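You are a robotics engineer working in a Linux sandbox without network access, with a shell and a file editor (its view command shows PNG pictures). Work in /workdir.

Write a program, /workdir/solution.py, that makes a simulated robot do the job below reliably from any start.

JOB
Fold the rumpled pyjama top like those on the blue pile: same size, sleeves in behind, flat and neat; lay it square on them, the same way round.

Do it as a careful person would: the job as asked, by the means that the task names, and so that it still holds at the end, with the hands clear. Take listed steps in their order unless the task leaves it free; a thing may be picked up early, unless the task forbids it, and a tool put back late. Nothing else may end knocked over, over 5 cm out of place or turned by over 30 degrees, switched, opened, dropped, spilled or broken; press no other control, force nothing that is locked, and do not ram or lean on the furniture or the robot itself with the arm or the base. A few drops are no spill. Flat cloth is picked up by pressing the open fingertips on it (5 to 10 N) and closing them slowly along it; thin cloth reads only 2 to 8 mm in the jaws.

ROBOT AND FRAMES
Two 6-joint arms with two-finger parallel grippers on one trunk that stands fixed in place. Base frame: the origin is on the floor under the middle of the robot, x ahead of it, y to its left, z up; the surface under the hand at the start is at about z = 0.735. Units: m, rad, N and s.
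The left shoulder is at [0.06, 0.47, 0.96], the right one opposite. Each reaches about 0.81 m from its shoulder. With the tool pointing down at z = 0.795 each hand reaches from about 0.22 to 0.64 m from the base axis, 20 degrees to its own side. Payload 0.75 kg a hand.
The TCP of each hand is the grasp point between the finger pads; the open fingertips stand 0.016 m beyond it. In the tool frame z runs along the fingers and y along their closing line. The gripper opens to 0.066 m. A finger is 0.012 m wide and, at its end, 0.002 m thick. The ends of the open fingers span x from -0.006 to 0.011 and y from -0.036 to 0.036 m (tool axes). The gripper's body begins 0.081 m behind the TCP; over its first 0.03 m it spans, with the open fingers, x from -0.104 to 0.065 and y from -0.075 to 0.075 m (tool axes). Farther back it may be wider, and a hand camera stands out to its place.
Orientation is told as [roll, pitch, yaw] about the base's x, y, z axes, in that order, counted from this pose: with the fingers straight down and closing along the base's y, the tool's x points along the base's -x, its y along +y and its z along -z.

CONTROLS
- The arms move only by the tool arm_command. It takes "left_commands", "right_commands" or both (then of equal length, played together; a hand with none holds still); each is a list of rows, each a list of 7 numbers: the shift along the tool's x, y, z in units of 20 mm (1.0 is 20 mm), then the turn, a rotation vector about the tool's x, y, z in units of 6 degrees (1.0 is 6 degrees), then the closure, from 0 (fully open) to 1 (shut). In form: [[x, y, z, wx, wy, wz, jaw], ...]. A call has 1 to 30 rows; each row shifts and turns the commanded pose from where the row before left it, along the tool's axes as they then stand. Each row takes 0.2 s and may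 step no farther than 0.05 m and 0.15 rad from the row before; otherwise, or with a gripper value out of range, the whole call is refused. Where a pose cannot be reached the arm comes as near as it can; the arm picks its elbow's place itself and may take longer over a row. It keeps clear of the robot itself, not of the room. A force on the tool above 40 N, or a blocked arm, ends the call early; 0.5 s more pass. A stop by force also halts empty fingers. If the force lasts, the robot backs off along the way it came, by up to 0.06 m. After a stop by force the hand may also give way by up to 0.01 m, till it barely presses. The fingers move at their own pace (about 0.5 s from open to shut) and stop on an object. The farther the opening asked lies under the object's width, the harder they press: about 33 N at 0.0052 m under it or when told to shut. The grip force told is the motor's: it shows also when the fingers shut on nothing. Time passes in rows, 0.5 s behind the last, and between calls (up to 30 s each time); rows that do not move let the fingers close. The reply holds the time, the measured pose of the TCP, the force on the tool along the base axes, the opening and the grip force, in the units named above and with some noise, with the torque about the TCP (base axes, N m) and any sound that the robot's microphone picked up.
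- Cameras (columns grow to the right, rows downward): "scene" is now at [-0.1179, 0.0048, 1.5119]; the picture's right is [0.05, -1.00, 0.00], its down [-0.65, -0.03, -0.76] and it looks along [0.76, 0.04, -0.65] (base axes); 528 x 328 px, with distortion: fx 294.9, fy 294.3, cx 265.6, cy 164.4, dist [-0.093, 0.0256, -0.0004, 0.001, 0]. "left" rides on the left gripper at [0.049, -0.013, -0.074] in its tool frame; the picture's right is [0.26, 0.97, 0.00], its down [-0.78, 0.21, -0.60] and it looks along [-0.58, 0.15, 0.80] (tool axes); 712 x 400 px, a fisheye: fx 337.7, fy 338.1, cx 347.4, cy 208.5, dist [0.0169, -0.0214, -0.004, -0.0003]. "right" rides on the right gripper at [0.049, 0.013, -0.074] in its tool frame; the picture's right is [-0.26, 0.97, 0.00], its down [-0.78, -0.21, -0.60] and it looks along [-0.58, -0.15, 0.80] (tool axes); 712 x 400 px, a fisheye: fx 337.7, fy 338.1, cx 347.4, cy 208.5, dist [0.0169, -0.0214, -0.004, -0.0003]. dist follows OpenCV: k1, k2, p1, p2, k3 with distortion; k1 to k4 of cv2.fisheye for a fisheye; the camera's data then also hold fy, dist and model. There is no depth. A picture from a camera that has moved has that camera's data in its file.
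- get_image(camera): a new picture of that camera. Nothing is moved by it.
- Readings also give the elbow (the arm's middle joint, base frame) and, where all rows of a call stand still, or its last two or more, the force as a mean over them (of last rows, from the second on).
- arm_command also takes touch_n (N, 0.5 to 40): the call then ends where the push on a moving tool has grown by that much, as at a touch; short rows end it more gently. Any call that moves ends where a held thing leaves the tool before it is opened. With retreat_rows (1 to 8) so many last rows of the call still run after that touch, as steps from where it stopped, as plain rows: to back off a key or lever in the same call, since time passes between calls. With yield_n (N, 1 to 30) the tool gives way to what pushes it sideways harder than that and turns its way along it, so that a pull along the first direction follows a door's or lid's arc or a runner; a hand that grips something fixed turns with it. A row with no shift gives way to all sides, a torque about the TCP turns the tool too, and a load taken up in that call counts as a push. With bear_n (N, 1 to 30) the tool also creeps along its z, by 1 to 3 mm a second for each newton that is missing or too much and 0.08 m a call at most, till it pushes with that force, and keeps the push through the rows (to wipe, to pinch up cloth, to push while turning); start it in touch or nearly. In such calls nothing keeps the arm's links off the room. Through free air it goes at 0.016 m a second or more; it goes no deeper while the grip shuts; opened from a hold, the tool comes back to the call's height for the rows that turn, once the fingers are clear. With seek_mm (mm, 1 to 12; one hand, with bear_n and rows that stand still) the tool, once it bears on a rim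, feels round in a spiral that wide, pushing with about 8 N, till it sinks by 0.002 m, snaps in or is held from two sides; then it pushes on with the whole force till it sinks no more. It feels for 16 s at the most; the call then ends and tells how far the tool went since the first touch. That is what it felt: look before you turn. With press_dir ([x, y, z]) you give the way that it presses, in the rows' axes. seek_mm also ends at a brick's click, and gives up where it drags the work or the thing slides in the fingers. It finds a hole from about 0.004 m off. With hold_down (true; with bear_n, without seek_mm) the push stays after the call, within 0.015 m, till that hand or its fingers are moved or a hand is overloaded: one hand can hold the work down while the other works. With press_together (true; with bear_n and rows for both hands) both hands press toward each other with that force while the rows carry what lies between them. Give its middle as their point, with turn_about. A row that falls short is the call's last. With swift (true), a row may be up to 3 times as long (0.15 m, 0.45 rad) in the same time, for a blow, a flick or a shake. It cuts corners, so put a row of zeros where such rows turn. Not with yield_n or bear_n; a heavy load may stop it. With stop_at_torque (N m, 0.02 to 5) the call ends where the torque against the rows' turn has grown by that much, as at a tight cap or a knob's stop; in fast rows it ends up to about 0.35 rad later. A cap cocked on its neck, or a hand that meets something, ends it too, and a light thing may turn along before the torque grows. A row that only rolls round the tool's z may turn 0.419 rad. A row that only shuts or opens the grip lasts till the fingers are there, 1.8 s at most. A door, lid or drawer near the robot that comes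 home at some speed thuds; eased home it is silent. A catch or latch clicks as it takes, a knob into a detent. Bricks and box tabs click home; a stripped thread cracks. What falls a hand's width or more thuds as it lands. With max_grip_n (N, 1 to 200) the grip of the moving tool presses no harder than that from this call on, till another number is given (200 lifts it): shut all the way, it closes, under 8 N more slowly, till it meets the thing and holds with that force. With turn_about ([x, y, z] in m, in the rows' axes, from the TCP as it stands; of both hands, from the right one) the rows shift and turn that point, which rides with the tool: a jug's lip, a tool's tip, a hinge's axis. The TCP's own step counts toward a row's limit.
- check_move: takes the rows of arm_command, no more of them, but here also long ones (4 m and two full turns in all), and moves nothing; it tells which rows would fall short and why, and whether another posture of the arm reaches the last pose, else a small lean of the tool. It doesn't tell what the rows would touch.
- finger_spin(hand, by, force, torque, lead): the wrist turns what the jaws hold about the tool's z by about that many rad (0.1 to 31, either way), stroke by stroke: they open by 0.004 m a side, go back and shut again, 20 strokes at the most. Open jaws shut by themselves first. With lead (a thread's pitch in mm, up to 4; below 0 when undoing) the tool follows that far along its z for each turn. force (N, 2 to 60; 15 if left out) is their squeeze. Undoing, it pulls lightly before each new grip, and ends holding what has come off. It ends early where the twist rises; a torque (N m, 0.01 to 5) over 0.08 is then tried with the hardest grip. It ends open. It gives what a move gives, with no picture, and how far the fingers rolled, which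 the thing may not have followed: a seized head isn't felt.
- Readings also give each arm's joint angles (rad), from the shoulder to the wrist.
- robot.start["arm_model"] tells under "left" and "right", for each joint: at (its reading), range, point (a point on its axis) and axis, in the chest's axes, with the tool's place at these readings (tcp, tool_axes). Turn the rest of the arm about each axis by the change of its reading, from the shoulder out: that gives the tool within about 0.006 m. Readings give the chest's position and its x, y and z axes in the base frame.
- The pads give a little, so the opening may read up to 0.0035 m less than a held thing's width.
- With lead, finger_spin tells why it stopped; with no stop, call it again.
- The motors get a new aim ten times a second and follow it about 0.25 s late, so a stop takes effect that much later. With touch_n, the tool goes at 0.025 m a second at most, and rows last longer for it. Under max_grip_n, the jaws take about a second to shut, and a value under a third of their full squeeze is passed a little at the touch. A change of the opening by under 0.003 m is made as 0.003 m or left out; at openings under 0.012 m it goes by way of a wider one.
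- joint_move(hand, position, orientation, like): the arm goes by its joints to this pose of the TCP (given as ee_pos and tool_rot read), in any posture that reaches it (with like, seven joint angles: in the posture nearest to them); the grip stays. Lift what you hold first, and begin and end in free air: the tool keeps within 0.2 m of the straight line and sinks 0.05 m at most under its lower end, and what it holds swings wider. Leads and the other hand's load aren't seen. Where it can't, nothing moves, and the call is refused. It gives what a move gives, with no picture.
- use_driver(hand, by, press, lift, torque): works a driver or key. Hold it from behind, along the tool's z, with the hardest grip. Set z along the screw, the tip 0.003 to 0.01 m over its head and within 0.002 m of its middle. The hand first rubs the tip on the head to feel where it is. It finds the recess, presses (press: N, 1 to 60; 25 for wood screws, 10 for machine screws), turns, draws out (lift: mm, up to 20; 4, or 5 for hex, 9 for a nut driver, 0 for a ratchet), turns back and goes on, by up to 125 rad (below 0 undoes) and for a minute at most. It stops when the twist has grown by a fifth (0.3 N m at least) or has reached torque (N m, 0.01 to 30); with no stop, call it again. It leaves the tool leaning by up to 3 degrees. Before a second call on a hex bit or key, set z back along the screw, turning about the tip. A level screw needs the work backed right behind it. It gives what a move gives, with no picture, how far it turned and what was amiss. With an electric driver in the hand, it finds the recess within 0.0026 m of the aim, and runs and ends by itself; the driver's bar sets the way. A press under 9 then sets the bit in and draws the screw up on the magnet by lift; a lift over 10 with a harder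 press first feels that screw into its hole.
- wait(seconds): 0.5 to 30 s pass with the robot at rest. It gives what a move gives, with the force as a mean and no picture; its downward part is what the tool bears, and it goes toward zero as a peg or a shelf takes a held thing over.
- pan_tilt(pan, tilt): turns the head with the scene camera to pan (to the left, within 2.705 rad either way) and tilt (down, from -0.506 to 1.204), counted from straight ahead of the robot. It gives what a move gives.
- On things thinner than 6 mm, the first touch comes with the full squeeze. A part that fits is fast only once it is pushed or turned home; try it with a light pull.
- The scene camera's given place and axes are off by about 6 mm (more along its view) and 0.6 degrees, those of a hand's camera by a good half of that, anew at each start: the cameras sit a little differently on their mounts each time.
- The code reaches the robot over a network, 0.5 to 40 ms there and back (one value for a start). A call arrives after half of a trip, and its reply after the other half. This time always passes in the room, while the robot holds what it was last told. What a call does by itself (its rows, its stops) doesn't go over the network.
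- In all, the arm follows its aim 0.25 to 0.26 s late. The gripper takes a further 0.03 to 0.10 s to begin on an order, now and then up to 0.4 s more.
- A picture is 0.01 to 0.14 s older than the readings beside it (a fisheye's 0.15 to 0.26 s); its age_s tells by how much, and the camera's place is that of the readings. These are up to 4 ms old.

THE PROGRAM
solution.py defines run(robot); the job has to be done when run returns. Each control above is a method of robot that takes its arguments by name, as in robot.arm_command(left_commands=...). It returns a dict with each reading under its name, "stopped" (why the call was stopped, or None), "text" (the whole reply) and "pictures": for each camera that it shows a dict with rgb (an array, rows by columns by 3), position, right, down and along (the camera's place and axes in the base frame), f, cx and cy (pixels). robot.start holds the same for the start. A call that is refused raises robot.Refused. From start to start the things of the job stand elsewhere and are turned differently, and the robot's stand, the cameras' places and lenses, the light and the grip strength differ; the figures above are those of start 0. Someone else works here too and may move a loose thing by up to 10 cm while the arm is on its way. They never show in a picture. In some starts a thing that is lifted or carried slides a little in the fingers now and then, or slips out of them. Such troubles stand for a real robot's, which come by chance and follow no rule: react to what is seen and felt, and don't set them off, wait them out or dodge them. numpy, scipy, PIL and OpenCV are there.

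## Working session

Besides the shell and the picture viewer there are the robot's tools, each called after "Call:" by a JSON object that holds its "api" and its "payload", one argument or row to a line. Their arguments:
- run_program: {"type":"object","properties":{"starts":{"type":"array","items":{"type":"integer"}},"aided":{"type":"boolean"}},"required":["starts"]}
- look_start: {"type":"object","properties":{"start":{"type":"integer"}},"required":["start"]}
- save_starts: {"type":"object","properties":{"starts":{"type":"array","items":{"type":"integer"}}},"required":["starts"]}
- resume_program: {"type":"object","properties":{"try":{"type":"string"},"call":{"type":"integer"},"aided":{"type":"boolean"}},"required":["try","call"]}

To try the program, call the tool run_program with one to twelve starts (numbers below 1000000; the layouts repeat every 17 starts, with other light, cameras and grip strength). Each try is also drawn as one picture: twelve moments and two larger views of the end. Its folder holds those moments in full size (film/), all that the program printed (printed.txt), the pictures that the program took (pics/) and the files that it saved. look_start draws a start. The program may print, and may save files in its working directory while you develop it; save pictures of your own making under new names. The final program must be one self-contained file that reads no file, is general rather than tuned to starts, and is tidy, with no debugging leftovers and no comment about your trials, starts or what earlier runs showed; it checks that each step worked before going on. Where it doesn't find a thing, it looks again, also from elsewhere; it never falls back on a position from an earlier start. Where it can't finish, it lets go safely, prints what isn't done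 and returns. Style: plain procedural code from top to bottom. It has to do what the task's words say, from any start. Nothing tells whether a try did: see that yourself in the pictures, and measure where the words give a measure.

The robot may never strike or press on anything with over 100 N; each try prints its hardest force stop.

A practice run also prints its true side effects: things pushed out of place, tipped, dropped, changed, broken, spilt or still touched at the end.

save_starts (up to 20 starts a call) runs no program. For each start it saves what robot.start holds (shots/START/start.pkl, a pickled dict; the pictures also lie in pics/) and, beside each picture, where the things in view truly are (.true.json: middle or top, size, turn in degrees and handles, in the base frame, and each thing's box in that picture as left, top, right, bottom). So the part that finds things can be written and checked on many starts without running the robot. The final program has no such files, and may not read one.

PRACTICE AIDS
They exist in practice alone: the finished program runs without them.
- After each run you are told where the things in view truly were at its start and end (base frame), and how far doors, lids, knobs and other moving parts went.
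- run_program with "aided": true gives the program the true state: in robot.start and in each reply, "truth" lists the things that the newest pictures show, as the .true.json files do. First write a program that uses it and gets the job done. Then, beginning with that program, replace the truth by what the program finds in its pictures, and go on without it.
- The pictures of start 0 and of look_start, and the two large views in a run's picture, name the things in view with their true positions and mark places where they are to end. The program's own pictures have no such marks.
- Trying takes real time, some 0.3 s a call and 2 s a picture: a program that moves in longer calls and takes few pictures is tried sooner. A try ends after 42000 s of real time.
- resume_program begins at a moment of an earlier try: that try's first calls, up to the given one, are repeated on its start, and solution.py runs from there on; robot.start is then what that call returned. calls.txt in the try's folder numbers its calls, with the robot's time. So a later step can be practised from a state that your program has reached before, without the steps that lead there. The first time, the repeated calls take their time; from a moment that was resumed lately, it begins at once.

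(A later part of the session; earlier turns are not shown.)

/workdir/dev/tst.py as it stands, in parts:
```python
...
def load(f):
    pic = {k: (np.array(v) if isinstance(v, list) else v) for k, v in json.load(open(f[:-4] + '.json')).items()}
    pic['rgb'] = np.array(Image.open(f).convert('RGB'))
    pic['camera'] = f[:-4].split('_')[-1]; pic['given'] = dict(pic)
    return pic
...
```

```bash
cd /workdir/dev; cat p4_pinch.py p5_fold.py
```

```text
# ---------------------------------------------------------------- pinching cloth off the table

WIGGLE = 0.0012         # a row that only shuts the grip would wait for the fingers
FINGERTIP = np.array([0.0025, 0.0, 0.016])      # between the ends of the fingers, in the tool's axes


def tip_pose(hand, spot, height, yaw, pitch, toward):
    """The pose that puts the fingertips at this height over the spot, leaning more than asked if it has to."""
    tips = at(spot, TABLE_Z + height)
    point = tips + FINGERTIP[2] * UP
    while (np.cos(toward - arm_heading(hand, tips)) > 0.65 and pitch < 0.75 + 2 * height
           and posture(hand, point, *leaning(hand, tips, yaw, pitch, toward)[:2])[0] > WRIST_REACH):
        pitch += 0.02
    angles = within_reach(hand, point, leaning(hand, tips, yaw, pitch, toward))[1]
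    return tips - tool_axes(hand, tips, angles) @ FINGERTIP, angles


def plan_grip(hand, spot, closing, leeway=0.0, yaw_near=None):
    """The most upright grip with level fingertips that closes along a heading, or None if out of reach."""
    point = at(spot, TABLE_Z + 0.035)
    yaw_near = arm_heading(hand, point) if yaw_near is None else yaw_near
    for miss in sorted(np.arange(-leeway, leeway + 0.01, 0.1), key=abs):
        yaw = yaw_near + wrap(2 * (closing + np.pi / 2 - yaw_near)) / 2 + miss
        outward = np.cos(yaw - arm_heading(hand, point)) > 0
        for pitch in np.arange(0.0, 0.75, 0.02) if outward else -np.arange(0.0, 0.5, 0.02):
            if posture(hand, point, *leaning(hand, point, yaw, pitch, yaw)[:2])[0] < WRIST_REACH - 0.008:
                return {"spot": np.array(spot), "yaw": yaw, "pitch": pitch}
    return None


def grip_pose(hand, grip, height, shift=0.0):
    return tip_pose(hand, grip["spot"] + shift, height, grip["yaw"], grip["pitch"], grip["yaw"])


def hand_offset(hand, view, spot):
    """How far the hand's own camera finds the cloth around a spot from where the scene camera saw it."""
    pic = picture(hand)
    light = hues(pic)[2]
    lit = ndimage.binary_erosion(light > 0.28 * np.percentile(light, 90), iterations=4)
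    wide = np.stack(np.meshgrid(*[np.arange(-120, 121) * 0.001] * 2, indexing="ij"), axis=-1)
    near = wide[35:-35, 35:-35]
    points = np.dstack([spot + near, np.full(near.shape[:2], view["z"])])
    blue = sample(pic, blueness(pic), points)
    usable = (sample(pic, lit, points) > 0.9) & (lookup(ndimage.binary_dilation(view["hidden"], iterations=8), spot + near) < 0.5)
    seen = usable * ((blue > 0.6) * 1.0 - (blue < 0.25)) * np.exp(-(near ** 2).sum(axis=-1) / 0.08 ** 2)
    known = np.clip(lookup(depth_in(view["mask"]), spot + wide) / 0.004, -1, 1)
    shifts = wide[85:-85, 85:-85]
    score = cv2.matchTemplate(known.astype(np.float32), seen.astype(np.float32), cv2.TM_CCORR)
    score -= 0.25 * ((shifts / 0.001) ** 2).sum(axis=-1)
    best = np.unravel_index(score.argmax(), score.shape)
    return -shifts[best] if score[best] > 0.75 * np.abs(seen).sum() else None


def pinch(grips, view, opening, keep=None):
    """Press the open fingertips on the cloth and close them slowly; the finger on the side `keep` stands still."""
    jaw = closure(opening)
    follow({hand: (*grip_pose(hand, grip, 0.13), jaw) for hand, grip in grips.items()},
           {hand: grip_pose(hand, grip, 0.045) for hand, grip in grips.items()}, rest=1)
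    for hand, grip in grips.items():
        offset = hand_offset(hand, view, grip["spot"])
        if offset is None:
            return False
        add_sighting(view["pic"], at(grip["spot"], view["z"]), at(grip["spot"] + offset, view["z"]))
        grip["spot"] = grip["spot"] + offset
    short = {hand: place(hand) - measured(hand)[0] for hand in grips}
    poses = {hand: grip_pose(hand, grip, 0.016) for hand, grip in grips.items()}
    follow({hand: (point + short[hand], angles) for hand, (point, angles) in poses.items()}, step=0.02)
    settle({hand: at(point, measured(hand)[0][2]) for hand, (point, _) in poses.items()}, 0.004)
    widths = [opening] * 6 + list(np.arange(opening - 0.008, 0.012, -0.008)) + [0.0]
    paths = {}
    for hand in grips:
        axes = measured(hand)[1]
        drift = np.zeros(3) if keep is None else np.sign(axes[:2, 1] @ keep) * axes[:, 1] * [0.5, 0.5, 0.0]
        paths[hand] = [(place(hand) + (opening - width) * drift + WIGGLE * axes[:, 0] * (row > 4 and (len(widths) - row) % 2 == 0),
                        angles_of(hand), closure(width)) for row, width in enumerate(widths)]
    down = unit(sum(-measured(hand)[1][2] for hand in grips))
    play(paths, bear_n=7.0, press_dir=[float(v) for v in down])
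    for hand, grip in grips.items():
        state["aim"][hand] = (at(place(hand), measured(hand)[0][2] - 0.008), angles_of(hand))
        grip["spot"] = (measured(hand)[0] + measured(hand)[1] @ FINGERTIP)[:2]
    return all(holding(hand) for hand in grips)


def back_off(hands):
    """Open the fingers and rise clear of the cloth."""
    set_jaws(hands, 0.3)
    follow({hand: (place(hand) + 0.12 * UP, angles_of(hand)) for hand in hands})


# ---------------------------------------------------------------- folding

HALF_FOLD = 0.012 - PILE_SIZE[0]        # counted from the nape toward the collar
HEM_INSET, SHOULDER_INSET = 0.018, 0.042
EDGE_OPENING, EDGE_INSET = 0.036, 0.025


def hands_for(collar_spot, hem_spot):
    """The hand for the collar's end and the hand for the hem's end."""
    return HANDS if collar_spot[1] > hem_spot[1] else HANDS[::-1]


def turn_over(view, fit, side):
    """Lift the top by one fold line and draw it onto the table: it lies turned over, with that side folded onto it."""
    across = fit["angle"] + np.pi / 2
    shoulder = on_top(fit, (side * FOLD_LINE, -SHOULDER_INSET))
    hem, hem_closing = on_top(fit, (side * FOLD_LINE, HEM_INSET - LENGTH)), across
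    if fit["shows"]["hem", side] < 0.7:
        corner = on_top(fit, (side * BODY, -LENGTH))
        tip, inner = tip_of(view["mask"] & (np.linalg.norm(MAP_XY - corner, axis=-1) < 0.09), unit(corner - fit["nape"]), 0.05)
        hem, hem_closing = tip + 0.032 * unit(inner - tip), heading(inner - tip)
    collar_hand, hem_hand = hands_for(shoulder, hem)
    grips = {collar_hand: plan_grip(collar_hand, shoulder, across, 1.5), hem_hand: plan_grip(hem_hand, hem, hem_closing, 1.5)}
    if None in grips.values():
        return False
    if not pinch(grips, view, 0.05):
        back_off(HANDS)
        return True
    gap = np.linalg.norm(grips["left"]["spot"] - grips["right"]["spot"]) + 0.008
    right, left = state["lane"]
    hem_y = min(left - 0.028, 0.21) if hem_hand == "left" else np.clip(left - gap - 0.075, right + 0.02, -0.21)
    ys = {hem_hand: hem_y, collar_hand: hem_y - SIDE[hem_hand] * gap}
    course = heading(grips["left"]["spot"] - grips["right"]["spot"]) - np.pi / 2
    yaws = {hand: np.pi / 2 * np.sign(np.sin(grip["yaw"] - course)) for hand, grip in grips.items()}

    def hold(x, height, pitch):
        return {hand: tip_pose(hand, (x, ys[hand]), height, yaws[hand], pitch, 0.0) for hand in HANDS}
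    follow({hand: grip_pose(hand, grip, 0.1) for hand, grip in grips.items()}, hold(0.52, 0.46, 0.9), rest=2)
    if not all(holding(hand) for hand in HANDS):
        put_down()
        return True
    note_view()
    end = state["edge"] + 0.045
    follow(hold(end + 0.38, 0.37, 1.1), hold(end + 0.04, 0.05, 0.45), hold(end, 0.018, 0.35))
    let_go()
    return True


def fold_side(view, fit, side):
    """Fold the open side over the back, by its sleeve and its corner of the hem."""
    across = fit["angle"] + np.pi / 2
    inward = -side * direction(across)
    hem = (side * (BODY - EDGE_INSET), HEM_INSET - LENGTH)
    sleeve_hand, hem_hand = hands_for(fit["nape"], on_top(fit, hem))
    for sleeve in np.linspace((side * 0.205, -0.108), (side * 0.16, -0.085), 4):
        grips = {sleeve_hand: plan_grip(sleeve_hand, on_top(fit, sleeve), across, 0.7),
                 hem_hand: plan_grip(hem_hand, on_top(fit, hem), across, 0.7)}
        if None not in grips.values():
            break
    else:
        return False
    if not pinch(grips, view, EDGE_OPENING, inward):
        back_off(HANDS)
        return True
    radius = {hand: abs(point[0]) - EDGE_OPENING / 2 - FOLD_LINE for hand, point in ((sleeve_hand, sleeve), (hem_hand, hem))}

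    def arc(angle, beyond=0.0, lift=0.02):
        return {hand: tip_pose(hand, grip["spot"] + (radius[hand] * (1 - np.cos(angle)) + beyond) * inward,
                               0.8 * radius[hand] * np.sin(angle) + lift, grip["yaw"], 0.5 * angle / np.pi, heading(-inward))
                for hand, grip in grips.items()}
    follow(*[arc(angle, 0.0, 0.03) for angle in np.linspace(0.6, 2.6, 4)], arc(np.pi, 0.008), step=0.03)
    settle({hand: point for hand, (point, _) in arc(np.pi, 0.008).items()})
    note_view(HANDS)
    set_jaws(HANDS, closure(0.024))
    follow({hand: (place(hand) + at(0.05 * inward, 0.005), angles_of(hand)) for hand in HANDS},
           {hand: (place(hand) + at(0.06 * inward, 0.12), angles_of(hand)) for hand in HANDS}, step=0.03)
    return True


def in_reach(hand, spot):
    return np.linalg.norm(spot - SHOULDER[hand][:2]) < 0.67


def fold_in_half(view, fit):
    """Lay the hem onto the collar's end, first drawing the top nearer if that end is out of reach."""
    along = direction(fit["angle"])
    hem = on_top(fit, (0.0, EDGE_INSET - LENGTH))
    hand = hands_for(fit["nape"], hem)[1]
    grip = plan_grip(hand, hem, fit["angle"], 0.3)
    if grip is None:
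        return False
    if not pinch({hand: grip}, view, EDGE_OPENING, along):
        back_off([hand])
        return True
    radius = HALF_FOLD + LENGTH - EDGE_INSET - EDGE_OPENING / 2
    start = grip["spot"]
    draw = next((way for way in np.arange(0.0, 0.16, 0.01) if in_reach(hand, start + (2 * radius - way) * along)), 0.16)
    if draw:
        follow({hand: grip_pose(hand, grip, 0.075, 0.012 * along)}, {hand: grip_pose(hand, grip, 0.07, -draw * along)}, step=0.03)
        beside = np.abs(in_top(fit, MAP_XY)[..., 0]) < FOLD_LINE
        beside &= np.abs(in_top(fit, MAP_XY)[..., 1] + 0.1) < 0.15
        ends = [np.percentile(MAP_XY[mask & beside] @ along, 99) for mask in (view["mask"], cloth_map(table_picture(), view["z"])[0])]
        start = start + (ends[1] - ends[0]) * along

    def arc(angle):
        return tip_pose(hand, start + radius * (1 - np.cos(angle)) * along, 0.72 * radius * np.sin(angle) + 0.025, grip["yaw"], 0.0, 0.0)
    follow(*[{hand: arc(angle)} for angle in np.linspace(0.7, np.pi, 6)], step=0.035)
    settle({hand: arc(np.pi)[0]})
    note_view([hand])
    set_jaws([hand], closure(0.024))
    follow({hand: (place(hand) + at(0.03 * along, 0.01), angles_of(hand))},
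           {hand: (place(hand) + at(0.02 * along, 0.13), angles_of(hand))}, step=0.03)
    return True
```

```bash
cd /workdir/dev; cat p6_pile.py p8_begin.py x4.py xr.py hooks.py; cat lg.sh sm.sh all.py
```

```text
# ---------------------------------------------------------------- onto the pile

def find_packet(mask, near_angle):
    """The rectangle around the folded top: its middle, its heading, its size and how well the top fills it."""
    cloth = MAP_XY[mask]
    boxes = []
    for angle in near_angle + np.radians(np.arange(-25, 26)):
        ends = np.percentile(np.stack(box_coordinates(0.0, angle, cloth)), [1, 99], axis=1)
        size = (ends[1] - ends[0]) / 0.98
        middle = ends.mean(axis=0) @ np.stack([direction(angle), direction(angle + np.pi / 2)])
        boxes.append({"centre": middle, "angle": angle, "size": size, "fill": len(cloth) * CELL ** 2 / size.prod()})
    return max(boxes, key=lambda box: box["fill"])


def print_centre(pic, near, z):
    """The middle of the pale print near a spot, on a top that lies at height z; None if it doesn't show."""
    grid = np.stack(np.meshgrid(*[np.arange(-70, 71) * 0.001] * 2, indexing="ij"), axis=-1)
    points = np.dstack([near + grid, np.full(grid.shape[:2], z)])
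    blue, light = sample(pic, blueness(pic), points), sample(pic, hues(pic)[2], points)
    if (blue > 0.7).mean() < 0.2:
        return None
    pale = (blue > 0.12) & (blue < 0.6) & (light > 1.15 * np.median(light[blue > 0.7]))
    pale &= ndimage.binary_closing(blue > 0.7, iterations=12)
    if pale.sum() < 300:
        return None
    corners = cv2.minAreaRect(np.argwhere(largest(ndimage.binary_closing(pale, iterations=4))).astype(np.float32))
    return near + (np.array(corners[0]) - 70) * 0.001


def sight_pile(view):
    """Look at the pile's print from close by, so that the scene camera tells its place as the left hand finds it."""
    pile = state["pile"]
    seen = print_centre(view["pic"], pile["centre"] - 0.05 * direction(pile["angle"]), PILE_TOP)
    if seen is None:
        return
    yaw = pile["angle"] - np.pi / 2
    follow({"left": (*tip_pose("left", seen, 0.2, yaw, 0.0, 0.0), 0.0)}, {"left": tip_pose("left", seen, 0.11, yaw, 0.0, 0.0)}, rest=1)
    found = print_centre(picture("left"), seen, PILE_TOP)
    if found is not None:
        for _ in range(3):
            add_sighting(view["pic"], at(seen, PILE_TOP), at(found, PILE_TOP))
    follow({"left": tip_pose("left", seen, 0.2, yaw, 0.0, 0.0)})


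def carry_to_pile(view, packet):
    """Lift the folded top by its fold, turn its front the pile's way and draw it onto the pile from beyond."""
    hand, along, pile = "left", direction(packet["angle"]), state["pile"]
    yaw, ahead = pile["angle"] - np.pi / 2, direction(pile["angle"])
    fold = packet["centre"] - packet["size"][0] / 2 * along
    grip = plan_grip(hand, fold + 0.01 * along, packet["angle"], 0.2, packet["angle"] + np.pi / 2)
    if grip is None:
        return False
    if not pinch({hand: grip}, view, 0.05, along):
        back_off([hand])
        return True
    note_view([hand])
    follow({hand: grip_pose(hand, grip, 0.14, 0.05 * along)}, {hand: grip_pose(hand, grip, 0.3, 0.1 * along)})
    follow({hand: tip_pose(hand, (0.45, 0.05), 0.32, yaw, 0.0, 0.0)}, rest=2)
    if not holding(hand):
        return True
    pic = table_picture()
    spot = print_centre(pic, find_pile(pic)["centre"] - 0.05 * ahead, PILE_TOP)
    centre = pile["centre"] if spot is None else spot + 0.05 * ahead

    def over_pile(way, height, pitch):
        return {hand: tip_pose(hand, centre + (way - PILE_SIZE[0] / 2) * ahead, PILE_TOP - TABLE_Z + height, yaw, pitch, pile["angle"])}
    follow(over_pile(0.27, 0.25, 0.3), rest=2)
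    note_view()
    follow(over_pile(0.26, 0.2, 0.3), over_pile(0.06, 0.05, 0.25), over_pile(0.02, 0.02, 0.25), step=0.03)
    settle({hand: over_pile(0.02, 0.02, 0.25)[hand][0]})
    note_view([hand])
    set_jaws([hand], closure(0.035))
    follow({hand: (place(hand) + at(-0.02 * ahead, 0.06), angles_of(hand))}, {hand: (place(hand) + at(-0.02 * ahead, 0.14), angles_of(hand))})
    return True


def begin(robot):
    state.clear()
    state.update(robot=robot, reading=robot.start, cast={}, aim={}, jaw={hand: 0.0 for hand in HANDS},
                 mount=np.zeros(6), sightings=[])
    for hand in HANDS:
        aim_as_measured(hand)
    for camera, pic in robot.start["pictures"].items():
        learn_table_colour(dict(pic, camera=camera))


TRACE = ['pick_heap', 'lowest_from_hand', 'take_lowest', 'sleeve_hand', 'hand_offset', 'pinch', 'turn_over', 'fold_side', 'fold_in_half', 'find_packet', 'print_centre', 'carry_to_pile']
def note_view(hands=()):
    picture('scene')
    for h in hands: picture(h)
def tell(fit):
    note('fit', f"{fit['score']:.2f}", fit['nape'], round(np.degrees(fit['angle'])), fit['scale'], {f'{k[0][:3]}{k[1]}': round(float(v), 1) for k, v in sorted(fit['shows'].items())}, 'lane', np.array(state['lane']), 'mount', state['mount'])
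def rest_of_job():
    turned = 0
    for _ in range(6):
        view = survey()
        fit = fit_top(view['mask']); tell(fit)
        side, quality = best_side(fit)
        up = face_up(view, fit)
        note('side', side, quality, 'up', up)
        if quality < 0.4:
            note('bad fit'); return
        if turned and not up and fit['shows']['hem', side] > 0.7:
            break
        if not turn_over(view, fit, side): return
        turned += 1
    else:
        return
    if not fold_side(view, fit, side): return
    view = survey()
    fit = fit_top(view['mask'], STRIP_SHAPE, fit['angle']); tell(fit)
    if not fold_in_half(view, fit): return
    view = survey()
    sight_pile(view)
    view = survey(TABLE_Z + 0.008)
    packet = find_packet(view['mask'], fit['angle'])
    carry_to_pile(view, packet)
    survey()
def run(robot):
    begin(robot)
    spread_heap()
    rest_of_job()


def resume(robot, src=None, jaws=(0.0, 0.0)):
    state.clear()
    try:
        state.update(_pickle.load(open(f'/workdir/runs/{src}/state.pkl', 'rb')))
    except Exception as e:
        print('no state', e)
        state.update(cast={}, edge=0.25)
    state.update(robot=robot, reading=robot.start, aim={}, jaw=dict(zip(HANDS, jaws)))
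    state.pop('head', None)
    for hand in HANDS:
        aim_as_measured(hand)
    if not state['cast']:
        for c in ('scene',) + HANDS: learn_table_colour(picture(c))
def corners():
    table_picture()
    return np.array(state['truth']['own_corners'])[:, :2]
def away(hands=HANDS):
    follow({h: (place(h) + 0.1 * UP, angles_of(h)) for h in hands}, {h: (np.array([0.36, SIDE[h] * 0.36, 1.02]), tilted(0.2), 0.0) for h in hands})
def carry(goals, height):
    """fingertips to the spots at that height, keeping the tool's yaw"""
    leg = {}
    for h, spot in goals.items():
        closing = heading(tool_axes(h, *state['aim'][h])[:, 1])
        ang = pinch_angles(h, spot, closing, angles_of(h)[2])
        if ang is None: ang = angles_of(h)
        leg[h] = (over(h, spot, ang, height), ang)
    return leg


# ======== dev hooks
import time as _time, pickle as _pickle
_LOG = open('log.txt', 'w')
_T0 = _time.time()
np.set_printoptions(precision=3, suppress=True, linewidth=220)
def note(*a):
    print(f"{state['reading']['t']:6.1f} {_time.time()-_T0:5.0f}", *a, file=_LOG, flush=True)
def _short(v):
    if isinstance(v, np.ndarray): return str(v) if v.size < 10 else f'<{v.shape}>'
    if isinstance(v, dict): return '<pic>' if 'rgb' in v else '{' + ', '.join(f'{k}:{_short(x)}' for k, x in v.items()) + '}'
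    if isinstance(v, (list, tuple)): return '(' + ', '.join(_short(x) for x in v[:8]) + ')'
    if isinstance(v, (float, np.floating)): return f'{v:.3f}'
    return str(v)
def _trace(name):
    f = globals()[name]
    def g(*a, **k):
        r = f(*a, **k)
        note('<', name, _short(a)[:150], '->', _short(r)[:400])
        return r
    globals()[name] = g
class _Spy:
    def __init__(self, robot): self.robot, self.start, self.Refused, self.n = robot, robot.start, robot.Refused, 0
    def __getattr__(self, name):
        def call(**k):
            r = getattr(self.robot, name)(**k); self.n += 1
            if name == 'get_image':
                T = [t for t in r.get('truth', []) if 'rumpled py' in t['name']]
                if T: state['truth'] = T[0]
                import glob, os
                last = sorted(glob.glob('pics/*' + k['camera'] + '.png'))[-1:]
                note(f'  #{self.n} pic', [os.path.basename(x)[:-4] for x in last], *([T[0].get('own_corners'), T[0].get('neck'), T[0].get('lies_open')] if T else []))
            elif name == 'arm_command':
                s = ''
                for h in HANDS:
                    if h + '_commands' in k:
                        p = np.array(r[h + '_ee_pos'])
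                        s += f" {h[0]}{p} e{np.round((p - state['aim'][h][0]) * 1000)} F{np.round(r[h + '_contact_force'])} w{r[h + '_width'] * 1000:.1f} q4={r[h + '_joint angles'][4]:.1f}"
                extra = [l for l in r['text'].split('\n') if not l.startswith(('left_', 'right_', 'chest', 'head', 't:', 'left joints', 'right joints', 'stops so'))]
                state['reading'] = r
                note(f'  #{self.n}', len(next(v for q, v in k.items() if 'commands' in q)), s, *(['!!'] + extra if extra else []))
            return r
        return call
_run = run
def run(robot):
    for n in TRACE: _trace(n)
    try:
        _run(_Spy(robot))
    except Exception:
        import traceback
        note(traceback.format_exc()); print('EXC', traceback.format_exc().splitlines()[-1][:150])
    finally:
        _pickle.dump({k: v for k, v in state.items() if k != 'robot'}, open('state.pkl', 'wb'))
#!/bin/bash
# lg.sh RUN START [from] [to] : compact log
sed -n "${3:-1},${4:-999}p" /workdir/runs/$(printf %03d $1)_start$2/log.txt | sed 's/\[ */[/g; s/ *\]/]/g; s/  */ /g; s/\.\]/]/g' | cut -c1-${W:-200}
#!/bin/bash
# sm.sh RUN START : step summary
./lg.sh $1 $2 | grep -E "$3!!|fit |side |note|Trace|Error|<  *(take_lowest|sleeve_hand|pick_heap|hand_offset|pinch|find_packet)" | sed -E 's/\{pic:[^}]*\}//; s/< pinch.*->/pinch/; s/< hand_offset \((.).*, (\[[^]]*\])\)/off \1 \2/; s/\x27//g' | cut -c1-${W:-170}
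# all.py RUN START [first] [last] [cams] : the run's pictures (scene cropped) in one sheet
exec(open('/workdir/dev/tst.py').read())
run = f'/workdir/runs/{int(sys.argv[1]):03d}_start{sys.argv[2]}'
a, b = (int(sys.argv[3]) if len(sys.argv) > 3 else 0), (int(sys.argv[4]) if len(sys.argv) > 4 else 9999)
cams = sys.argv[5].split(',') if len(sys.argv) > 5 else ['scene']
sc = float(os.environ.get('S', 1)); ims = []
for k, T in pics_of(run):
    if not (a <= int(k.split('_')[0]) <= b and any(c in k for c in cams)): continue
    p = load(f'{run}/pics/{k}.png'); im = marked(p, T, min(2.0, 190 / np.percentile(p['rgb'], 85)))
    if 'scene' in k:
        im = im[20:320, 110:440] if p['along'][2] > -0.6 else cv2.resize(im[20:270, 130:420], (330, 284), interpolation=cv2.INTER_CUBIC)
    else: im = cv2.resize(im[::-1, ::-1][:, 120:600], (330, 275), interpolation=cv2.INTER_AREA)
    im = cv2.resize(np.ascontiguousarray(im), None, fx=sc, fy=sc, interpolation=cv2.INTER_CUBIC)
    cv2.putText(im, k, (3, 14), 0, 0.45, (255, 0, 0)); ims.append(im)
sheet(ims, int(os.environ.get('COLS', int(5 / sc))))
```

View /workdir/start0/pics/000_scene.png

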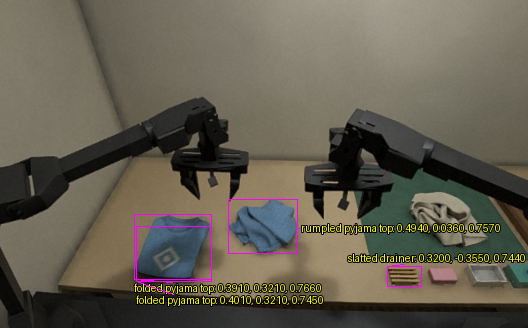

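```bash
cd /workdir/dev; cat tst.py fake.py sim1.py; ls ../runs | tail -20; ./sm.sh 14 10; cat ../runs/014_start10/calls.txt | sed -n 1,200p | cut -c1-120 | tail -60
```

```text
import sys, json, glob, pickle, numpy as np, cv2
from PIL import Image
np.set_printoptions(precision=3, suppress=True, linewidth=200)
for _f in sorted(glob.glob('/workdir/dev/p[0-9]_*.py')): exec(compile(open(_f).read(), _f, 'exec'))
def load(f):
    pic = {k: (np.array(v) if isinstance(v, list) else v) for k, v in json.load(open(f[:-4] + '.json')).items()}
    pic['rgb'] = np.array(Image.open(f).convert('RGB'))
    pic['camera'] = f[:-4].split('_')[-1]; pic['given'] = dict(pic)
    return pic
def setup(start):
    st = pickle.load(open(f'/workdir/shots/{start}/start.pkl', 'rb'))
    state.update(cast={}, mount=np.zeros(6), sightings=[])
    P = {}
    for c, p in st['pictures'].items():
        P[c] = dict(p, camera=c); learn_table_colour(P[c])
    return P
def sheet(ims, cols, name='a'):
    h, w = max(i.shape[0] for i in ims), max(i.shape[1] for i in ims)
    W = np.zeros((h * ((len(ims) + cols - 1) // cols), w * cols, 3), np.uint8)
    for k, i in enumerate(ims): W[h * (k // cols):h * (k // cols) + i.shape[0], w * (k % cols):w * (k % cols) + i.shape[1]] = i
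    Image.fromarray(W).save(f'/workdir/pics/{name}.png'); print(W.shape)
def outline(img, m, col=(255, 0, 0)):
    img = np.ascontiguousarray(img).astype(np.uint8)
    cv2.drawContours(img, cv2.findContours(m.astype(np.uint8), cv2.RETR_LIST, cv2.CHAIN_APPROX_NONE)[0], -1, col, 1)
    return img
import re, os
def pics_of(run):
    """[(name, truth 5x3 or None)] from a run's log"""
    out = []
    for l in open(run + '/log.txt'):
        m = re.search(r"pic \['(\w+)'\](.*)", l)
        if m:
            nums = [float(x) for x in re.findall(r'-?\d+\.?\d*', m.group(2))]
            out.append((m.group(1), np.array(nums[:15]).reshape(5, 3) if len(nums) >= 15 else None))
    return out
def setup_run(run):
    state.update(cast={}, mount=np.zeros(6), sightings=[])
    for c in ('scene', 'left', 'right'): learn_table_colour(load(f'{run}/pics/000_{c}.png'))
COL = [(255,0,0),(255,128,0),(0,255,0),(255,255,0),(255,0,255)]
def marked(pic, T, gain=1.0):
    im = np.clip(pic['rgb'] * gain, 0, 255).astype(np.uint8).copy()
    if T is not None:
        for k, q in enumerate(project(pic, T)): cv2.circle(im, tuple(int(v) for v in q), 2 if pic['camera'] == 'scene' else 5, COL[k], -1)
    return im
def top_view(pic, T=None, z=0.74, x=(0.2, 0.8), y=(-0.4, 0.3), cell=0.00125):
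    g = np.stack(np.meshgrid(np.arange(x[1], x[0], -cell), np.arange(y[1], y[0], -cell), [z], indexing='ij'), -1)[:, :, 0]
    im = sample(pic, pic['rgb'], g); im = np.clip(im * min(2.2, 200 / np.percentile(im, 85)), 0, 255).astype(np.uint8)
    if T is not None:
        for k, q in enumerate(T): cv2.circle(im, (int((y[1] - q[1]) / cell), int((x[1] - q[0]) / cell)), 3, COL[k], -1)
    return im
def map_image(pic, z=0.738, points=None):
    im = sample(pic, pic['rgb'], map_points(z) if points is None else points)
    return np.clip(im * min(2.5, 200 / np.percentile(im, 88)), 0, 255).astype(np.uint8)
def cellxy(p): return np.round((np.asarray(p)[..., ::-1] - MAP_XY[0, 0, ::-1]) / CELL).astype(np.int32)
def draw_fit(im, fit, shape=None, col=(255, 0, 0)):
    half = np.array([p for p, _ in shape or OPEN_SHAPE])
    cv2.polylines(im, [cellxy(on_top(fit, np.vstack([half, half[::-1] * [-1, 1]])))], True, col, 1)
def upright(im, text=''):
    im = np.ascontiguousarray(im[::-1, ::-1][50:, 130:520])
    for k, t in enumerate(text.split('\n')): cv2.putText(im, t, (3, 13 + 14 * k), 0, 0.42, (0, 0, 0))
    return im
def shows(fit): return f"{fit['score']:.2f} s{fit['scale'].round(2)}\n" + '\n'.join(' '.join(f"{n[:3]}{fit['shows'].get((n, s), 0):.1f}" for n in ('neck', 'shoulder', 'sleeve', 'side', 'hem')) for s in (1, -1))
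"""Kinematic stand-in for the robot: checks rows, reach and timing offline."""
import pickle, numpy as np
from scipy.spatial.transform import Rotation
DOWN = np.diag([-1.0, 1.0, -1.0])
class Fake:
    class Refused(Exception): pass
    def __init__(s, start=0):
        s.start = pickle.load(open(f'/workdir/shots/{start}/start.pkl', 'rb'))
        s.r = dict(s.start); s.t = 0
        s.P = {h: (np.array(s.start[h + '_ee_pos']), Rotation.from_euler('xyz', s.start[h + '_tool_rot']).as_matrix() @ DOWN) for h in ('left', 'right')}
        s.trace = []
    def arm_command(s, **k):
        for h in s.P:
            rows = k.get(h + '_commands')
            if not rows: continue
            assert len(rows) <= 30
            p, R = s.P[h]
            for r in rows:
                d, w = np.array(r[:3]) * 0.02, np.array(r[3:6]) * np.radians(6)
                f = 3 if k.get('swift') else 1
                assert np.linalg.norm(d) <= 0.05 * f and np.linalg.norm(w) <= 0.15 * f and 0 <= r[6] <= 1, (d, w, r)
                p = p + R @ d; R = R @ Rotation.from_rotvec(w).as_matrix()
                sh = np.array([0.06, 0.47 if h == 'left' else -0.47, 0.96])
                assert np.linalg.norm(p - 0.2 * R[:, 2] - sh) < 0.595
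                w = p - 0.2 * R[:, 2] - sh; d = np.linalg.norm(w); el = np.arcsin(w[2] / d); al = np.arccos(d / 0.606)
                u = w[:2] / np.linalg.norm(w[:2])
                elbow = sh + 0.306 * np.append(u * np.cos(el + al), np.sin(el + al))
                fore = (w + sh - elbow) / np.linalg.norm(w + sh - elbow)
                n = np.array([-u[1], u[0], 0]); dn = np.cross(n, fore); t = R[:, 2]
                q4 = np.arctan2(t @ np.cross(fore, dn), t @ dn); n2 = Rotation.from_rotvec(q4 * fore).apply(n)
                q6 = np.arctan2(np.cross(n2, R[:, 1]) @ t, n2 @ R[:, 1])
                box = np.array([[x, y, z] for x in (-0.115, 0.065) for y in (-0.075, 0.075) for z in (-0.081, -0.13)]) @ R.T + p
                s.trace.append(dict(h=h, t=round(s.t, 1), p=p, elbow=abs(elbow[1]), q5=np.arccos(fore @ t), q4=abs(q4), q6=abs(q6), low=box[:, 2].min() - 0.735, wall=box[:, 1].max(), d=d, q2=el + al))
            s.P[h] = p, R; n = len(rows)
            s.r[h + '_ee_pos'] = list(p); s.r[h + '_tool_rot'] = list(Rotation.from_matrix(R @ DOWN).as_euler('xyz'))
            s.r[h + '_width'] = max(0.003, 0.066 * (1 - rows[-1][6]))
        s.t += 0.2 * n + 0.5
        s.r.update(t=s.t, stopped=None, text='')
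        return dict(s.r)
    def pan_tilt(s, **k): s.t += 1; return dict(s.r)
    def get_image(s, camera): return dict(s.r, pictures=s.start['pictures'])
    def report(s, label=''):
        out = []
        for k, f in (('elbow', max), ('q5', min), ('q4', max), ('q6', max), ('low', min), ('wall', max), ('q2', max)):
            if s.trace:
                r = f(s.trace, key=lambda r: r[k]); out.append(f"{k}={r[k]:.3f}{r['h'][0]}@{r['t']}")
        print(label.ljust(26), 't', round(s.t, 1), *out); s.trace = []
exec(open('/workdir/dev/tst.py').read()); exec(open('/workdir/dev/fake.py').read())
def note_view(*a): pass
def hand_offset(*a): return np.zeros(2)
def add_sighting(*a): pass
def poly(fit, shape):
    half = np.array([p for p, _ in shape]); im = np.zeros(MAP_XY.shape[:2], np.uint8)
    cv2.fillPoly(im, [cellxy(on_top(fit, np.vstack([half, half[::-1] * [-1, 1]])))], 1); return im > 0
def mk(nape, angle, hem=1):
    fit = dict(nape=np.array(nape), angle=np.radians(angle), scale=np.ones(2), shows={('hem', 1): hem, ('hem', -1): hem})
    return dict(mask=poly(fit, OPEN_SHAPE), pic=None, z=0.738), fit
def park(): follow({h: parked(h) for h in HANDS})
_pg = plan_grip
def plan_grip(*a):
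    g = _pg(*a)
    if VERB: print('   grip', a[0], a[1], None if g is None else (round(np.degrees(g['yaw'])), round(g['pitch'], 2)), 'closing', round(np.degrees(a[2])))
    return g
VERB = len(sys.argv) > 1
for edge, lane, pile in ((0.25, (-0.28, 0.14), (0.475, 0.272, 23)), (0.25, (-0.28, 0.3), (0.451, 0.435, -30)), (0.25, (-0.28, 0.22), (0.391, 0.321, -3)), (0.25, (-0.28, 0.17), (0.583, 0.31, 32)), (0.30, (-0.23, 0.35), (0.55, 0.48, 0))):
  for sl in ('right', 'left'):
    R = Fake(); begin(R); state.update(edge=edge, lane=lane, pile=dict(centre=np.array(pile[:2]), angle=np.radians(pile[2])))
    print('==', edge, lane, sl); s = SIDE[sl]
    if sl == 'right' and pile[0] == 0.475:
        park(); follow({'left': (np.array([0.48, 0.0, 0.8]), within_reach('left', np.array([0.48, 0, 0.83]), tilted(0))[1])}); follow({'left': hang_pose('left', 1.4), 'right': ready_pose('right', 1.12)}); R.report('heap')
        hand_over('left', 0.27); R.report('hand over')
    follow(abreast(0.5, -0.04, 1.22, 0.51, 1.2)); R.trace = []
    lay_diagonally(sl, 0.51); ends = {h: place(h)[:2] + [0.02, 0] for h in HANDS}; park(); R.report('diag ' + str(ends[sl].round(2)) + str(ends[OTHER[sl]].round(2)))
    ang = s * (51 + 20); side = -int(s)
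    view, fit = mk((0, 0), ang, 0); fit['nape'] = ends[OTHER[sl]] - on_top(fit, (side * 0.15, -0.42)); view, fit = mk(fit['nape'], ang, 0)
    turn_over(view, fit, side); y = place(sl)[1] + s * 0.042; park(); R.report('turn1 nape y %.3f' % y)
    view, fit = mk((edge + 0.02 + 0.095, y), s * 90)
    turn_over(view, fit, side); park(); R.report('turn2')
    r = fold_side(view, fit, side); park(); R.report(f'side {r}')
    table_picture = lambda: None
    cloth_map = lambda *a: (np.roll(view['mask'], int((place(OTHER[sl])[1] - on_top(fit, (0, -0.377))[1]) / CELL), 1),)
    r = fold_in_half(view, fit); hem = place(OTHER[sl])[:2]; park(); R.report(f'half {r} {hem}')
    packet = dict(centre=hem - s * np.array([0, 0.02 + 0.018 + 0.161 - 0.115]), angle=fit['angle'], size=PILE_SIZE)
    print_centre = lambda pic, near, z: near; find_pile = lambda pic: state['pile']; picture = lambda c: None
    sight_pile(view); park(); R.report('sight')
    r = carry_to_pile(view, packet); park(); R.report(f'carry {r}')
010_start4
010_start5
010_start6
010_start7
010_start8
010_start9
011_start0
011_start2
011_start4
011_start5
011_start6
011_start7
012_start5
013_start5
014_start0
014_start10
014_start13
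014_start2
014_start5
014_start7
 18.5 167 < pick_heap () -> left
 25.6 266 < take_lowest (left) -> 0.276
 38.2 451 < take_lowest (right) -> 0.455
 40.7 489 < sleeve_hand () -> right
 51.6 591 #31 3 l[0.388 0.175 0.783] e[18. -1. -97] F[-7. 7. 5] w46.0 q4=-0.0 r[0.239 -0.264 0.793] e[30. 2. -87] F[-1. -3. 7] w41.5 q4=-0.0 !! stopped in row 2 (right ha
 55.4 595 fit 0.60 [0.465 -0.219] 296 [0.988 0.894] {hem-1: 0.0, hem1: 0.3, nec-1: 0.7, nec1: 0.9, sho-1: 1.0, sho1: 1.0, sid-1: 0.0, sid1: 0.9, sle-1: 1.0, sle1: 0.9} la
 55.4 595 side 1 0.8787878787878788 up False
 61.0 599 off r [0.533 -0.145] -> [0.013 -0.01]
 61.0 599 off l [0.423 0.147] -> [0.006 0.01]
 65.5 658 pinch True
 80.5 818 fit 0.70 [0.382 -0.191] 263 [0.935 0.976] {hem-1: 0.7, hem1: 1.0, nec-1: 0.9, nec1: 1.0, sho-1: 0.9, sho1: 1.0, sid-1: 1.0, sid1: 1.0, sle-1: 0.0, sle1: 0.9} la
 80.5 818 side 1 0.9393939393939394 up True
 85.4 821 off r [0.475 -0.161] -> [0.007 -0.014]
 85.4 822 off l [0.517 0.188] -> [-0.001 -0.011]
 89.9 860 pinch True
 103.1 978 fit 0.65 [0.419 -0.204] 271 [0.876 0.975] {hem-1: 0.9, hem1: 0.8, nec-1: 1.0, nec1: 0.9, sho-1: 0.3, sho1: 1.0, sid-1: 1.0, sid1: 1.0, sle-1: 0.1, sle1: 0.8} l
 103.1 978 side 1 0.8484848484848485 up False
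 108.0 982 off r [0.596 -0.094] -> [-0.004 -0]
 108.0 982 off l [0.519 0.191] -> [0.002 -0.001]
 111.5 1016 pinch True
 118.9 1126 < fold_side (, {nape:[0.419 -0.204], angle:4.737, scale:[0.876 0.975], score:0.65 -> True
 122.2 1129 fit 0.88 [0.349 -0.206] 265 [1.088 0.989] {hem-1: 1.0, hem1: 0.8, nec-1: 1.0, nec1: 1.0, sho-1: 1.0, sho1: 1.0, sid-1: 1.0, sid1: 0.9} lane [-0.272 0.201] mou
 125.7 1132 off l [0.383 0.183] -> [-0. 0.009]
 129.7 1165 pinch True
 149.8 1261 < find_packet (<(380, 581)>, 4.625) -> {centre:[0.362 -0.042], angle:4.590, size:[0.304 0.201], fill:0.874}
 153.4 1264 off l [0.38 0.098] -> [-0. 0.011]
 157.2 1289 pinch True
52 89.9 s arm_command
53 93.0 s arm_command
54 93.0 s get_image
55 97.0 s arm_command
56 98.5 s arm_command
57 99.6 s arm_command
58 103.1 s arm_command
59 103.1 s get_image
60 108.0 s arm_command
61 108.0 s get_image
62 108.1 s get_image
63 109.1 s arm_command
64 111.5 s arm_command
65 115.0 s arm_command
66 115.8 s arm_command
67 115.8 s get_image
68 115.8 s get_image
69 115.8 s get_image
70 117.1 s arm_command
71 118.9 s arm_command
72 122.2 s arm_command
73 122.2 s get_image
74 125.7 s arm_command
75 125.7 s get_image
76 126.8 s arm_command
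77 129.7 s arm_command
78 131.2 s arm_command
79 131.2 s get_image
80 134.8 s arm_command
81 135.5 s arm_command
82 135.5 s get_image
83 135.5 s get_image
84 137.1 s arm_command
85 139.0 s arm_command
86 142.6 s arm_command
87 142.6 s get_image
88 146.2 s arm_command
89 146.2 s get_image
90 147.2 s arm_command
91 149.8 s arm_command
92 149.8 s get_image
93 153.4 s arm_command
94 153.4 s get_image
95 154.4 s arm_command
96 157.2 s arm_command
97 157.2 s get_image
98 157.2 s get_image
99 159.3 s arm_command
100 162.0 s arm_command
101 162.0 s get_image
102 165.1 s arm_command
103 165.1 s get_image
104 168.3 s arm_command
105 169.0 s arm_command
106 169.0 s get_image
107 169.0 s get_image
108 169.9 s arm_command
109 171.2 s arm_command
110 173.8 s arm_command
111 173.8 s get_image
```

```bash
cd /workdir/dev; python3 all.py 14 10; cat ../runs/014_start10/printed.txt | head -20; ls ../runs/014_start10 ../runs/014_start10/film
```

```text
(1200, 1650, 3)
../runs/014_start10:
calls.txt
film
film.png
log.txt
pics
printed.txt
solution.py
state.pkl

../runs/014_start10/film:
00_0s.png
01_20s.png
02_32s.png
03_51s.png
04_70s.png
05_86s.png
06_99s.png
07_116s.png
08_130s.png
09_143s.png
10_165s.png
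11_174s.png
```

View /workdir/pics/a.png

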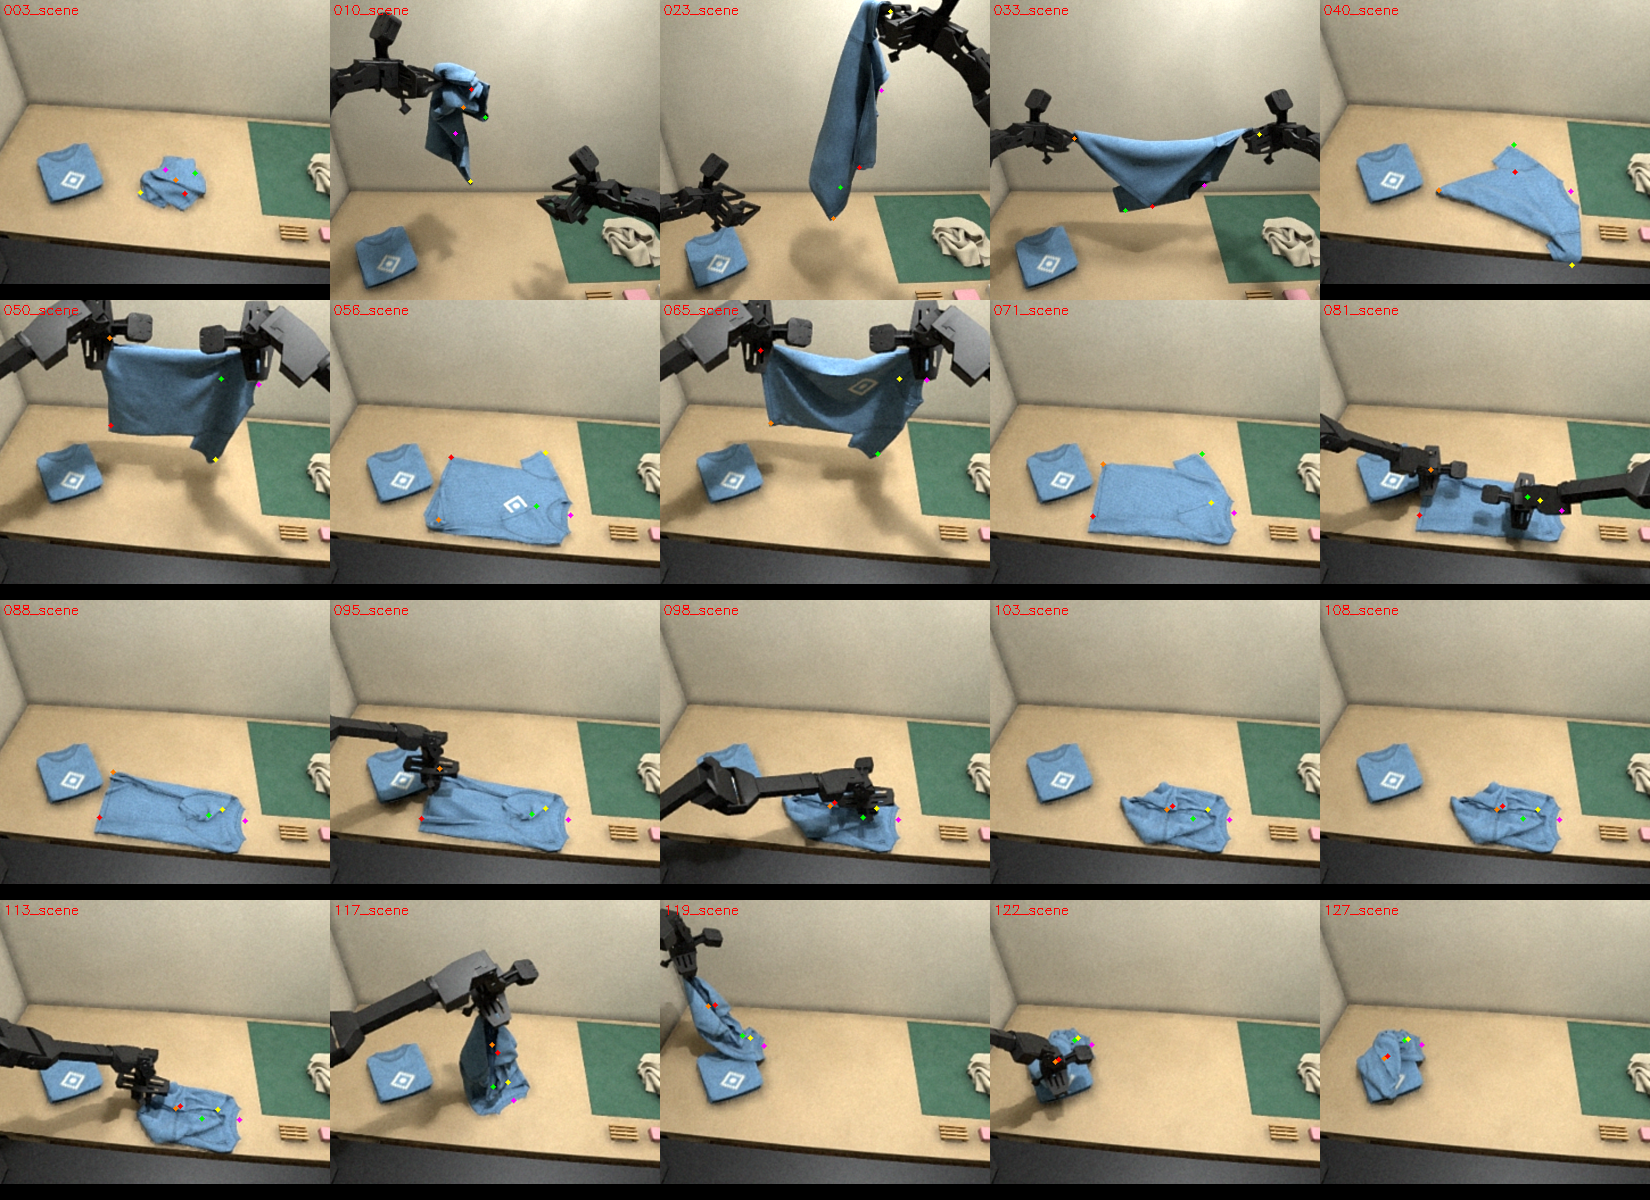

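```bash
cd /workdir/dev; sed -n 30,52p ../runs/014_start10/calls.txt; ./lg.sh 14 10 | grep -n "pic" | cut -c1-80 | head -30; cat ../shots/10/pics/*scene*.true.json | head -60
```

```text
30 50.6 s arm_command
31 51.6 s arm_command
32 54.2 s arm_command
33 55.4 s pan_tilt
34 55.4 s get_image
35 61.0 s arm_command
36 61.0 s get_image
37 61.0 s get_image
38 62.0 s arm_command
39 62.7 s arm_command
40 65.5 s arm_command
41 70.3 s arm_command
42 70.3 s get_image
43 74.2 s arm_command
44 75.5 s arm_command
45 76.6 s arm_command
46 80.5 s arm_command
47 80.5 s get_image
48 85.4 s arm_command
49 85.4 s get_image
50 85.5 s get_image
51 86.4 s arm_command
52 89.9 s arm_command
2: 3.3 3 #3 pic ['003_scene'] [[0.427, -0.033, 0.738], [0.478, 0.001, 0.737], [0
6: 18.5 167 < pick_heap () -> left
7: 19.7 183 #8 pic ['010_scene'] [[0.456, 0.03, 1.345], [0.475, 0.053, 1.296], [
9: 20.8 198 #10 pic ['012_right'] [[0.456, 0.03, 1.346], [0.475, 0.053, 1.297], 
12: 22.2 213 #12 pic ['014_right'] [[0.456, 0.03, 1.346], [0.475, 0.053, 1.297],
21: 32.1 356 #19 pic ['023_scene'] [[0.358, -0.094, 1.203], [0.358, -0.045, 1.05
23: 33.6 380 #21 pic ['025_left'] [[0.334, -0.1, 1.207], [0.357, -0.058, 1.05], 
26: 34.8 399 #23 pic ['027_left'] [[0.34, -0.078, 1.207], [0.361, -0.059, 1.05],
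33: 40.7 488 #28 pic ['033_scene'] [[0.462, -0.019, 0.995], [0.514, 0.191, 1.191
39: 55.4 594 #34 pic ['040_scene'] [[0.52, -0.065, 0.736], [0.419, 0.174, 0.737]
43: 61.0 599 #36 pic ['043_right'] [[0.52, -0.065, 0.736], [0.419, 0.174, 0.737]
44: 61.0 599 < hand_offset (right, {pic:<pic>, mask:<(380, 581)>, print:<(380, 5
45: 61.0 599 #37 pic ['044_left'] [[0.52, -0.065, 0.736], [0.419, 0.174, 0.737],
46: 61.0 599 < hand_offset (left, {pic:<pic>, mask:<(380, 581)>, print:<(380, 58
50: 65.5 658 < pinch ({right:{spot:[0.551 -0.151], yaw:2.017, pitch:0.000}, left
52: 70.3 736 #42 pic ['050_scene'] [[0.533, 0.202, 0.904], [0.52, 0.175, 1.184],
56: 76.6 815 < turn_over ({pic:<pic>, mask:<(380, 581)>, print:<(380, 581)>, hid
58: 80.5 817 #47 pic ['056_scene'] [[0.561, 0.192, 0.737], [0.306, 0.181, 0.75],
62: 85.4 821 #49 pic ['058_right'] [[0.561, 0.192, 0.737], [0.306, 0.181, 0.75],
63: 85.4 821 < hand_offset (right, {pic:<pic>, mask:<(380, 581)>, print:<(380, 5
64: 85.4 822 #50 pic ['059_left'] [[0.561, 0.192, 0.737], [0.306, 0.181, 0.75], 
65: 85.4 822 < hand_offset (left, {pic:<pic>, mask:<(380, 581)>, print:<(380, 58
68: 89.9 860 < pinch ({right:{spot:[0.482 -0.172], yaw:1.450, pitch:0.000}, left
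70: 93.0 901 #54 pic ['065_scene'] [[0.531, 0.202, 1.148], [0.524, 0.2, 0.924], 
74: 99.6 975 < turn_over ({pic:<pic>, mask:<(380, 581)>, print:<(380, 581)>, hid
76: 103.1 977 #59 pic ['071_scene'] [[0.318, 0.204, 0.741], [0.526, 0.212, 0.737
80: 108.0 982 #61 pic ['073_right'] [[0.318, 0.204, 0.741], [0.526, 0.212, 0.737
81: 108.0 982 < hand_offset (right, {pic:<pic>, mask:<(380, 581)>, print:<(380, 
82: 108.0 982 #62 pic ['074_left'] [[0.318, 0.204, 0.741], [0.526, 0.212, 0.737]
83: 108.0 982 < hand_offset (left, {pic:<pic>, mask:<(380, 581)>, print:<(380, 5
{"time_s": 0.0, "things": [{"name": "rumpled pyjama top", "centre": [0.475, -0.005, 0.757], "corners": [[0.366, -0.033, 0.75], [0.488, -0.099, 0.751], [0.578, 0.037, 0.745], [0.408, 0.105, 0.74]], "top_z": 0.8, "own_corners": [[0.427, -0.033, 0.738], [0.478, 0.001, 0.737], [0.514, -0.063, 0.736], [0.42, 0.105, 0.736]], "lies_open": 0.22, "neck": [0.517, 0.035, 0.737], "box": [249, 103, 309, 153]}, {"name": "folded pyjama top", "centre": [0.478, 0.344, 0.766], "size": [0.189, 0.229, 0.021], "yaw": -59.0, "tilt": 0, "foot_top_z": [0.756, 0.777], "box": [157, 93, 219, 145]}, {"name": "folded pyjama top", "centre": [0.484, 0.349, 0.745], "size": [0.189, 0.229, 0.021], "yaw": -61.0, "tilt": 0, "foot_top_z": [0.733, 0.757], "box": [158, 111, 216, 148]}, {"name": "slatted drainer", "centre": [0.32, -0.355, 0.744], "size": [0.045, 0.08, 0.019], "yaw": 0.0, "tilt": 0, "foot_top_z": [0.735, 0.754], "box": [371, 163, 397, 178]}, {"name": "pink soap", "centre": [0.32, -0.47, 0.747], "size": [0.04, 0.072, 0.024], "yaw": 0.0, "tilt": 0, "foot_top_z": [0.735, 0.759], "box": [406, 165, 430, 180]}]}
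```

```bash
cd /workdir/dev; python3 - <<'E'
import json,glob,numpy as np
np.set_printoptions(precision=2,suppress=True)
for s in range(17):
    f=glob.glob(f'/workdir/shots/{s}/pics/*scene*.true.json')[0]
    T=json.load(open(f))['things']
    P=[t for t in T if t['name'].startswith('folded')]
    H=[t for t in T if t['name'].startswith('rumpled')][0]
    p=max(P,key=lambda t:t['centre'][2]); c=np.array(p['centre'][:2]); a=np.radians(p['yaw']+90)
    u=np.array([np.cos(a),np.sin(a)]); v=np.array([-u[1],u[0]])
    cs={k:c+i*.1145*u+j*.0945*v for k,(i,j) in dict(nr=(-1,-1),fr=(1,-1),nl=(-1,1),fl=(1,1)).items()}
    R=np.array([.06,-.47]); L=np.array([.06,.47])
    print(s,len(P),c,round(np.degrees(a)),'R nr %.2f fr %.2f'%(np.linalg.norm(cs['nr']-R),np.linalg.norm(cs['fr']-R)),'L fl %.2f nl %.2f'%(np.linalg.norm(cs['fl']-L),np.linalg.norm(cs['nl']-L)),'ymax %.2f'%max(q[1] for q in cs.values()),'xmin %.2f'%min(q[0] for q in cs.values()),'heap',np.array(H['centre'][:2]))
E
```

```text
0 2 [0.39 0.32] -3 R nr 0.73 fr 0.82 L fl 0.45 nl 0.23 ymax 0.42 xmin 0.27 heap [0.49 0.04]
1 2 [0.54 0.41] -4 R nr 0.87 fr 0.97 L fl 0.60 nl 0.37 ymax 0.51 xmin 0.42 heap [0.46 0.09]
2 2 [0.45 0.43] -30 R nr 0.91 fr 0.88 L fl 0.54 nl 0.35 ymax 0.57 xmin 0.30 heap [0.48 0.06]
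3 2 [0.43 0.34] 4 R nr 0.76 fr 0.88 L fl 0.48 nl 0.25 ymax 0.45 xmin 0.31 heap [0.43 0.04]
4 2 [0.46 0.38] -14 R nr 0.83 fr 0.88 L fl 0.54 nl 0.31 ymax 0.50 xmin 0.33 heap [0.5  0.03]
5 2 [0.47 0.27] 23 R nr 0.70 fr 0.89 L fl 0.49 nl 0.31 ymax 0.40 xmin 0.33 heap [0.48 0.06]
6 2 [0.54 0.39] -6 R nr 0.85 fr 0.95 L fl 0.60 nl 0.37 ymax 0.50 xmin 0.41 heap [0.45 0.  ]Traceback (most recent call last):
  File "<stdin>", line 8, in <module>
ValueError: max() iterable argument is empty
```

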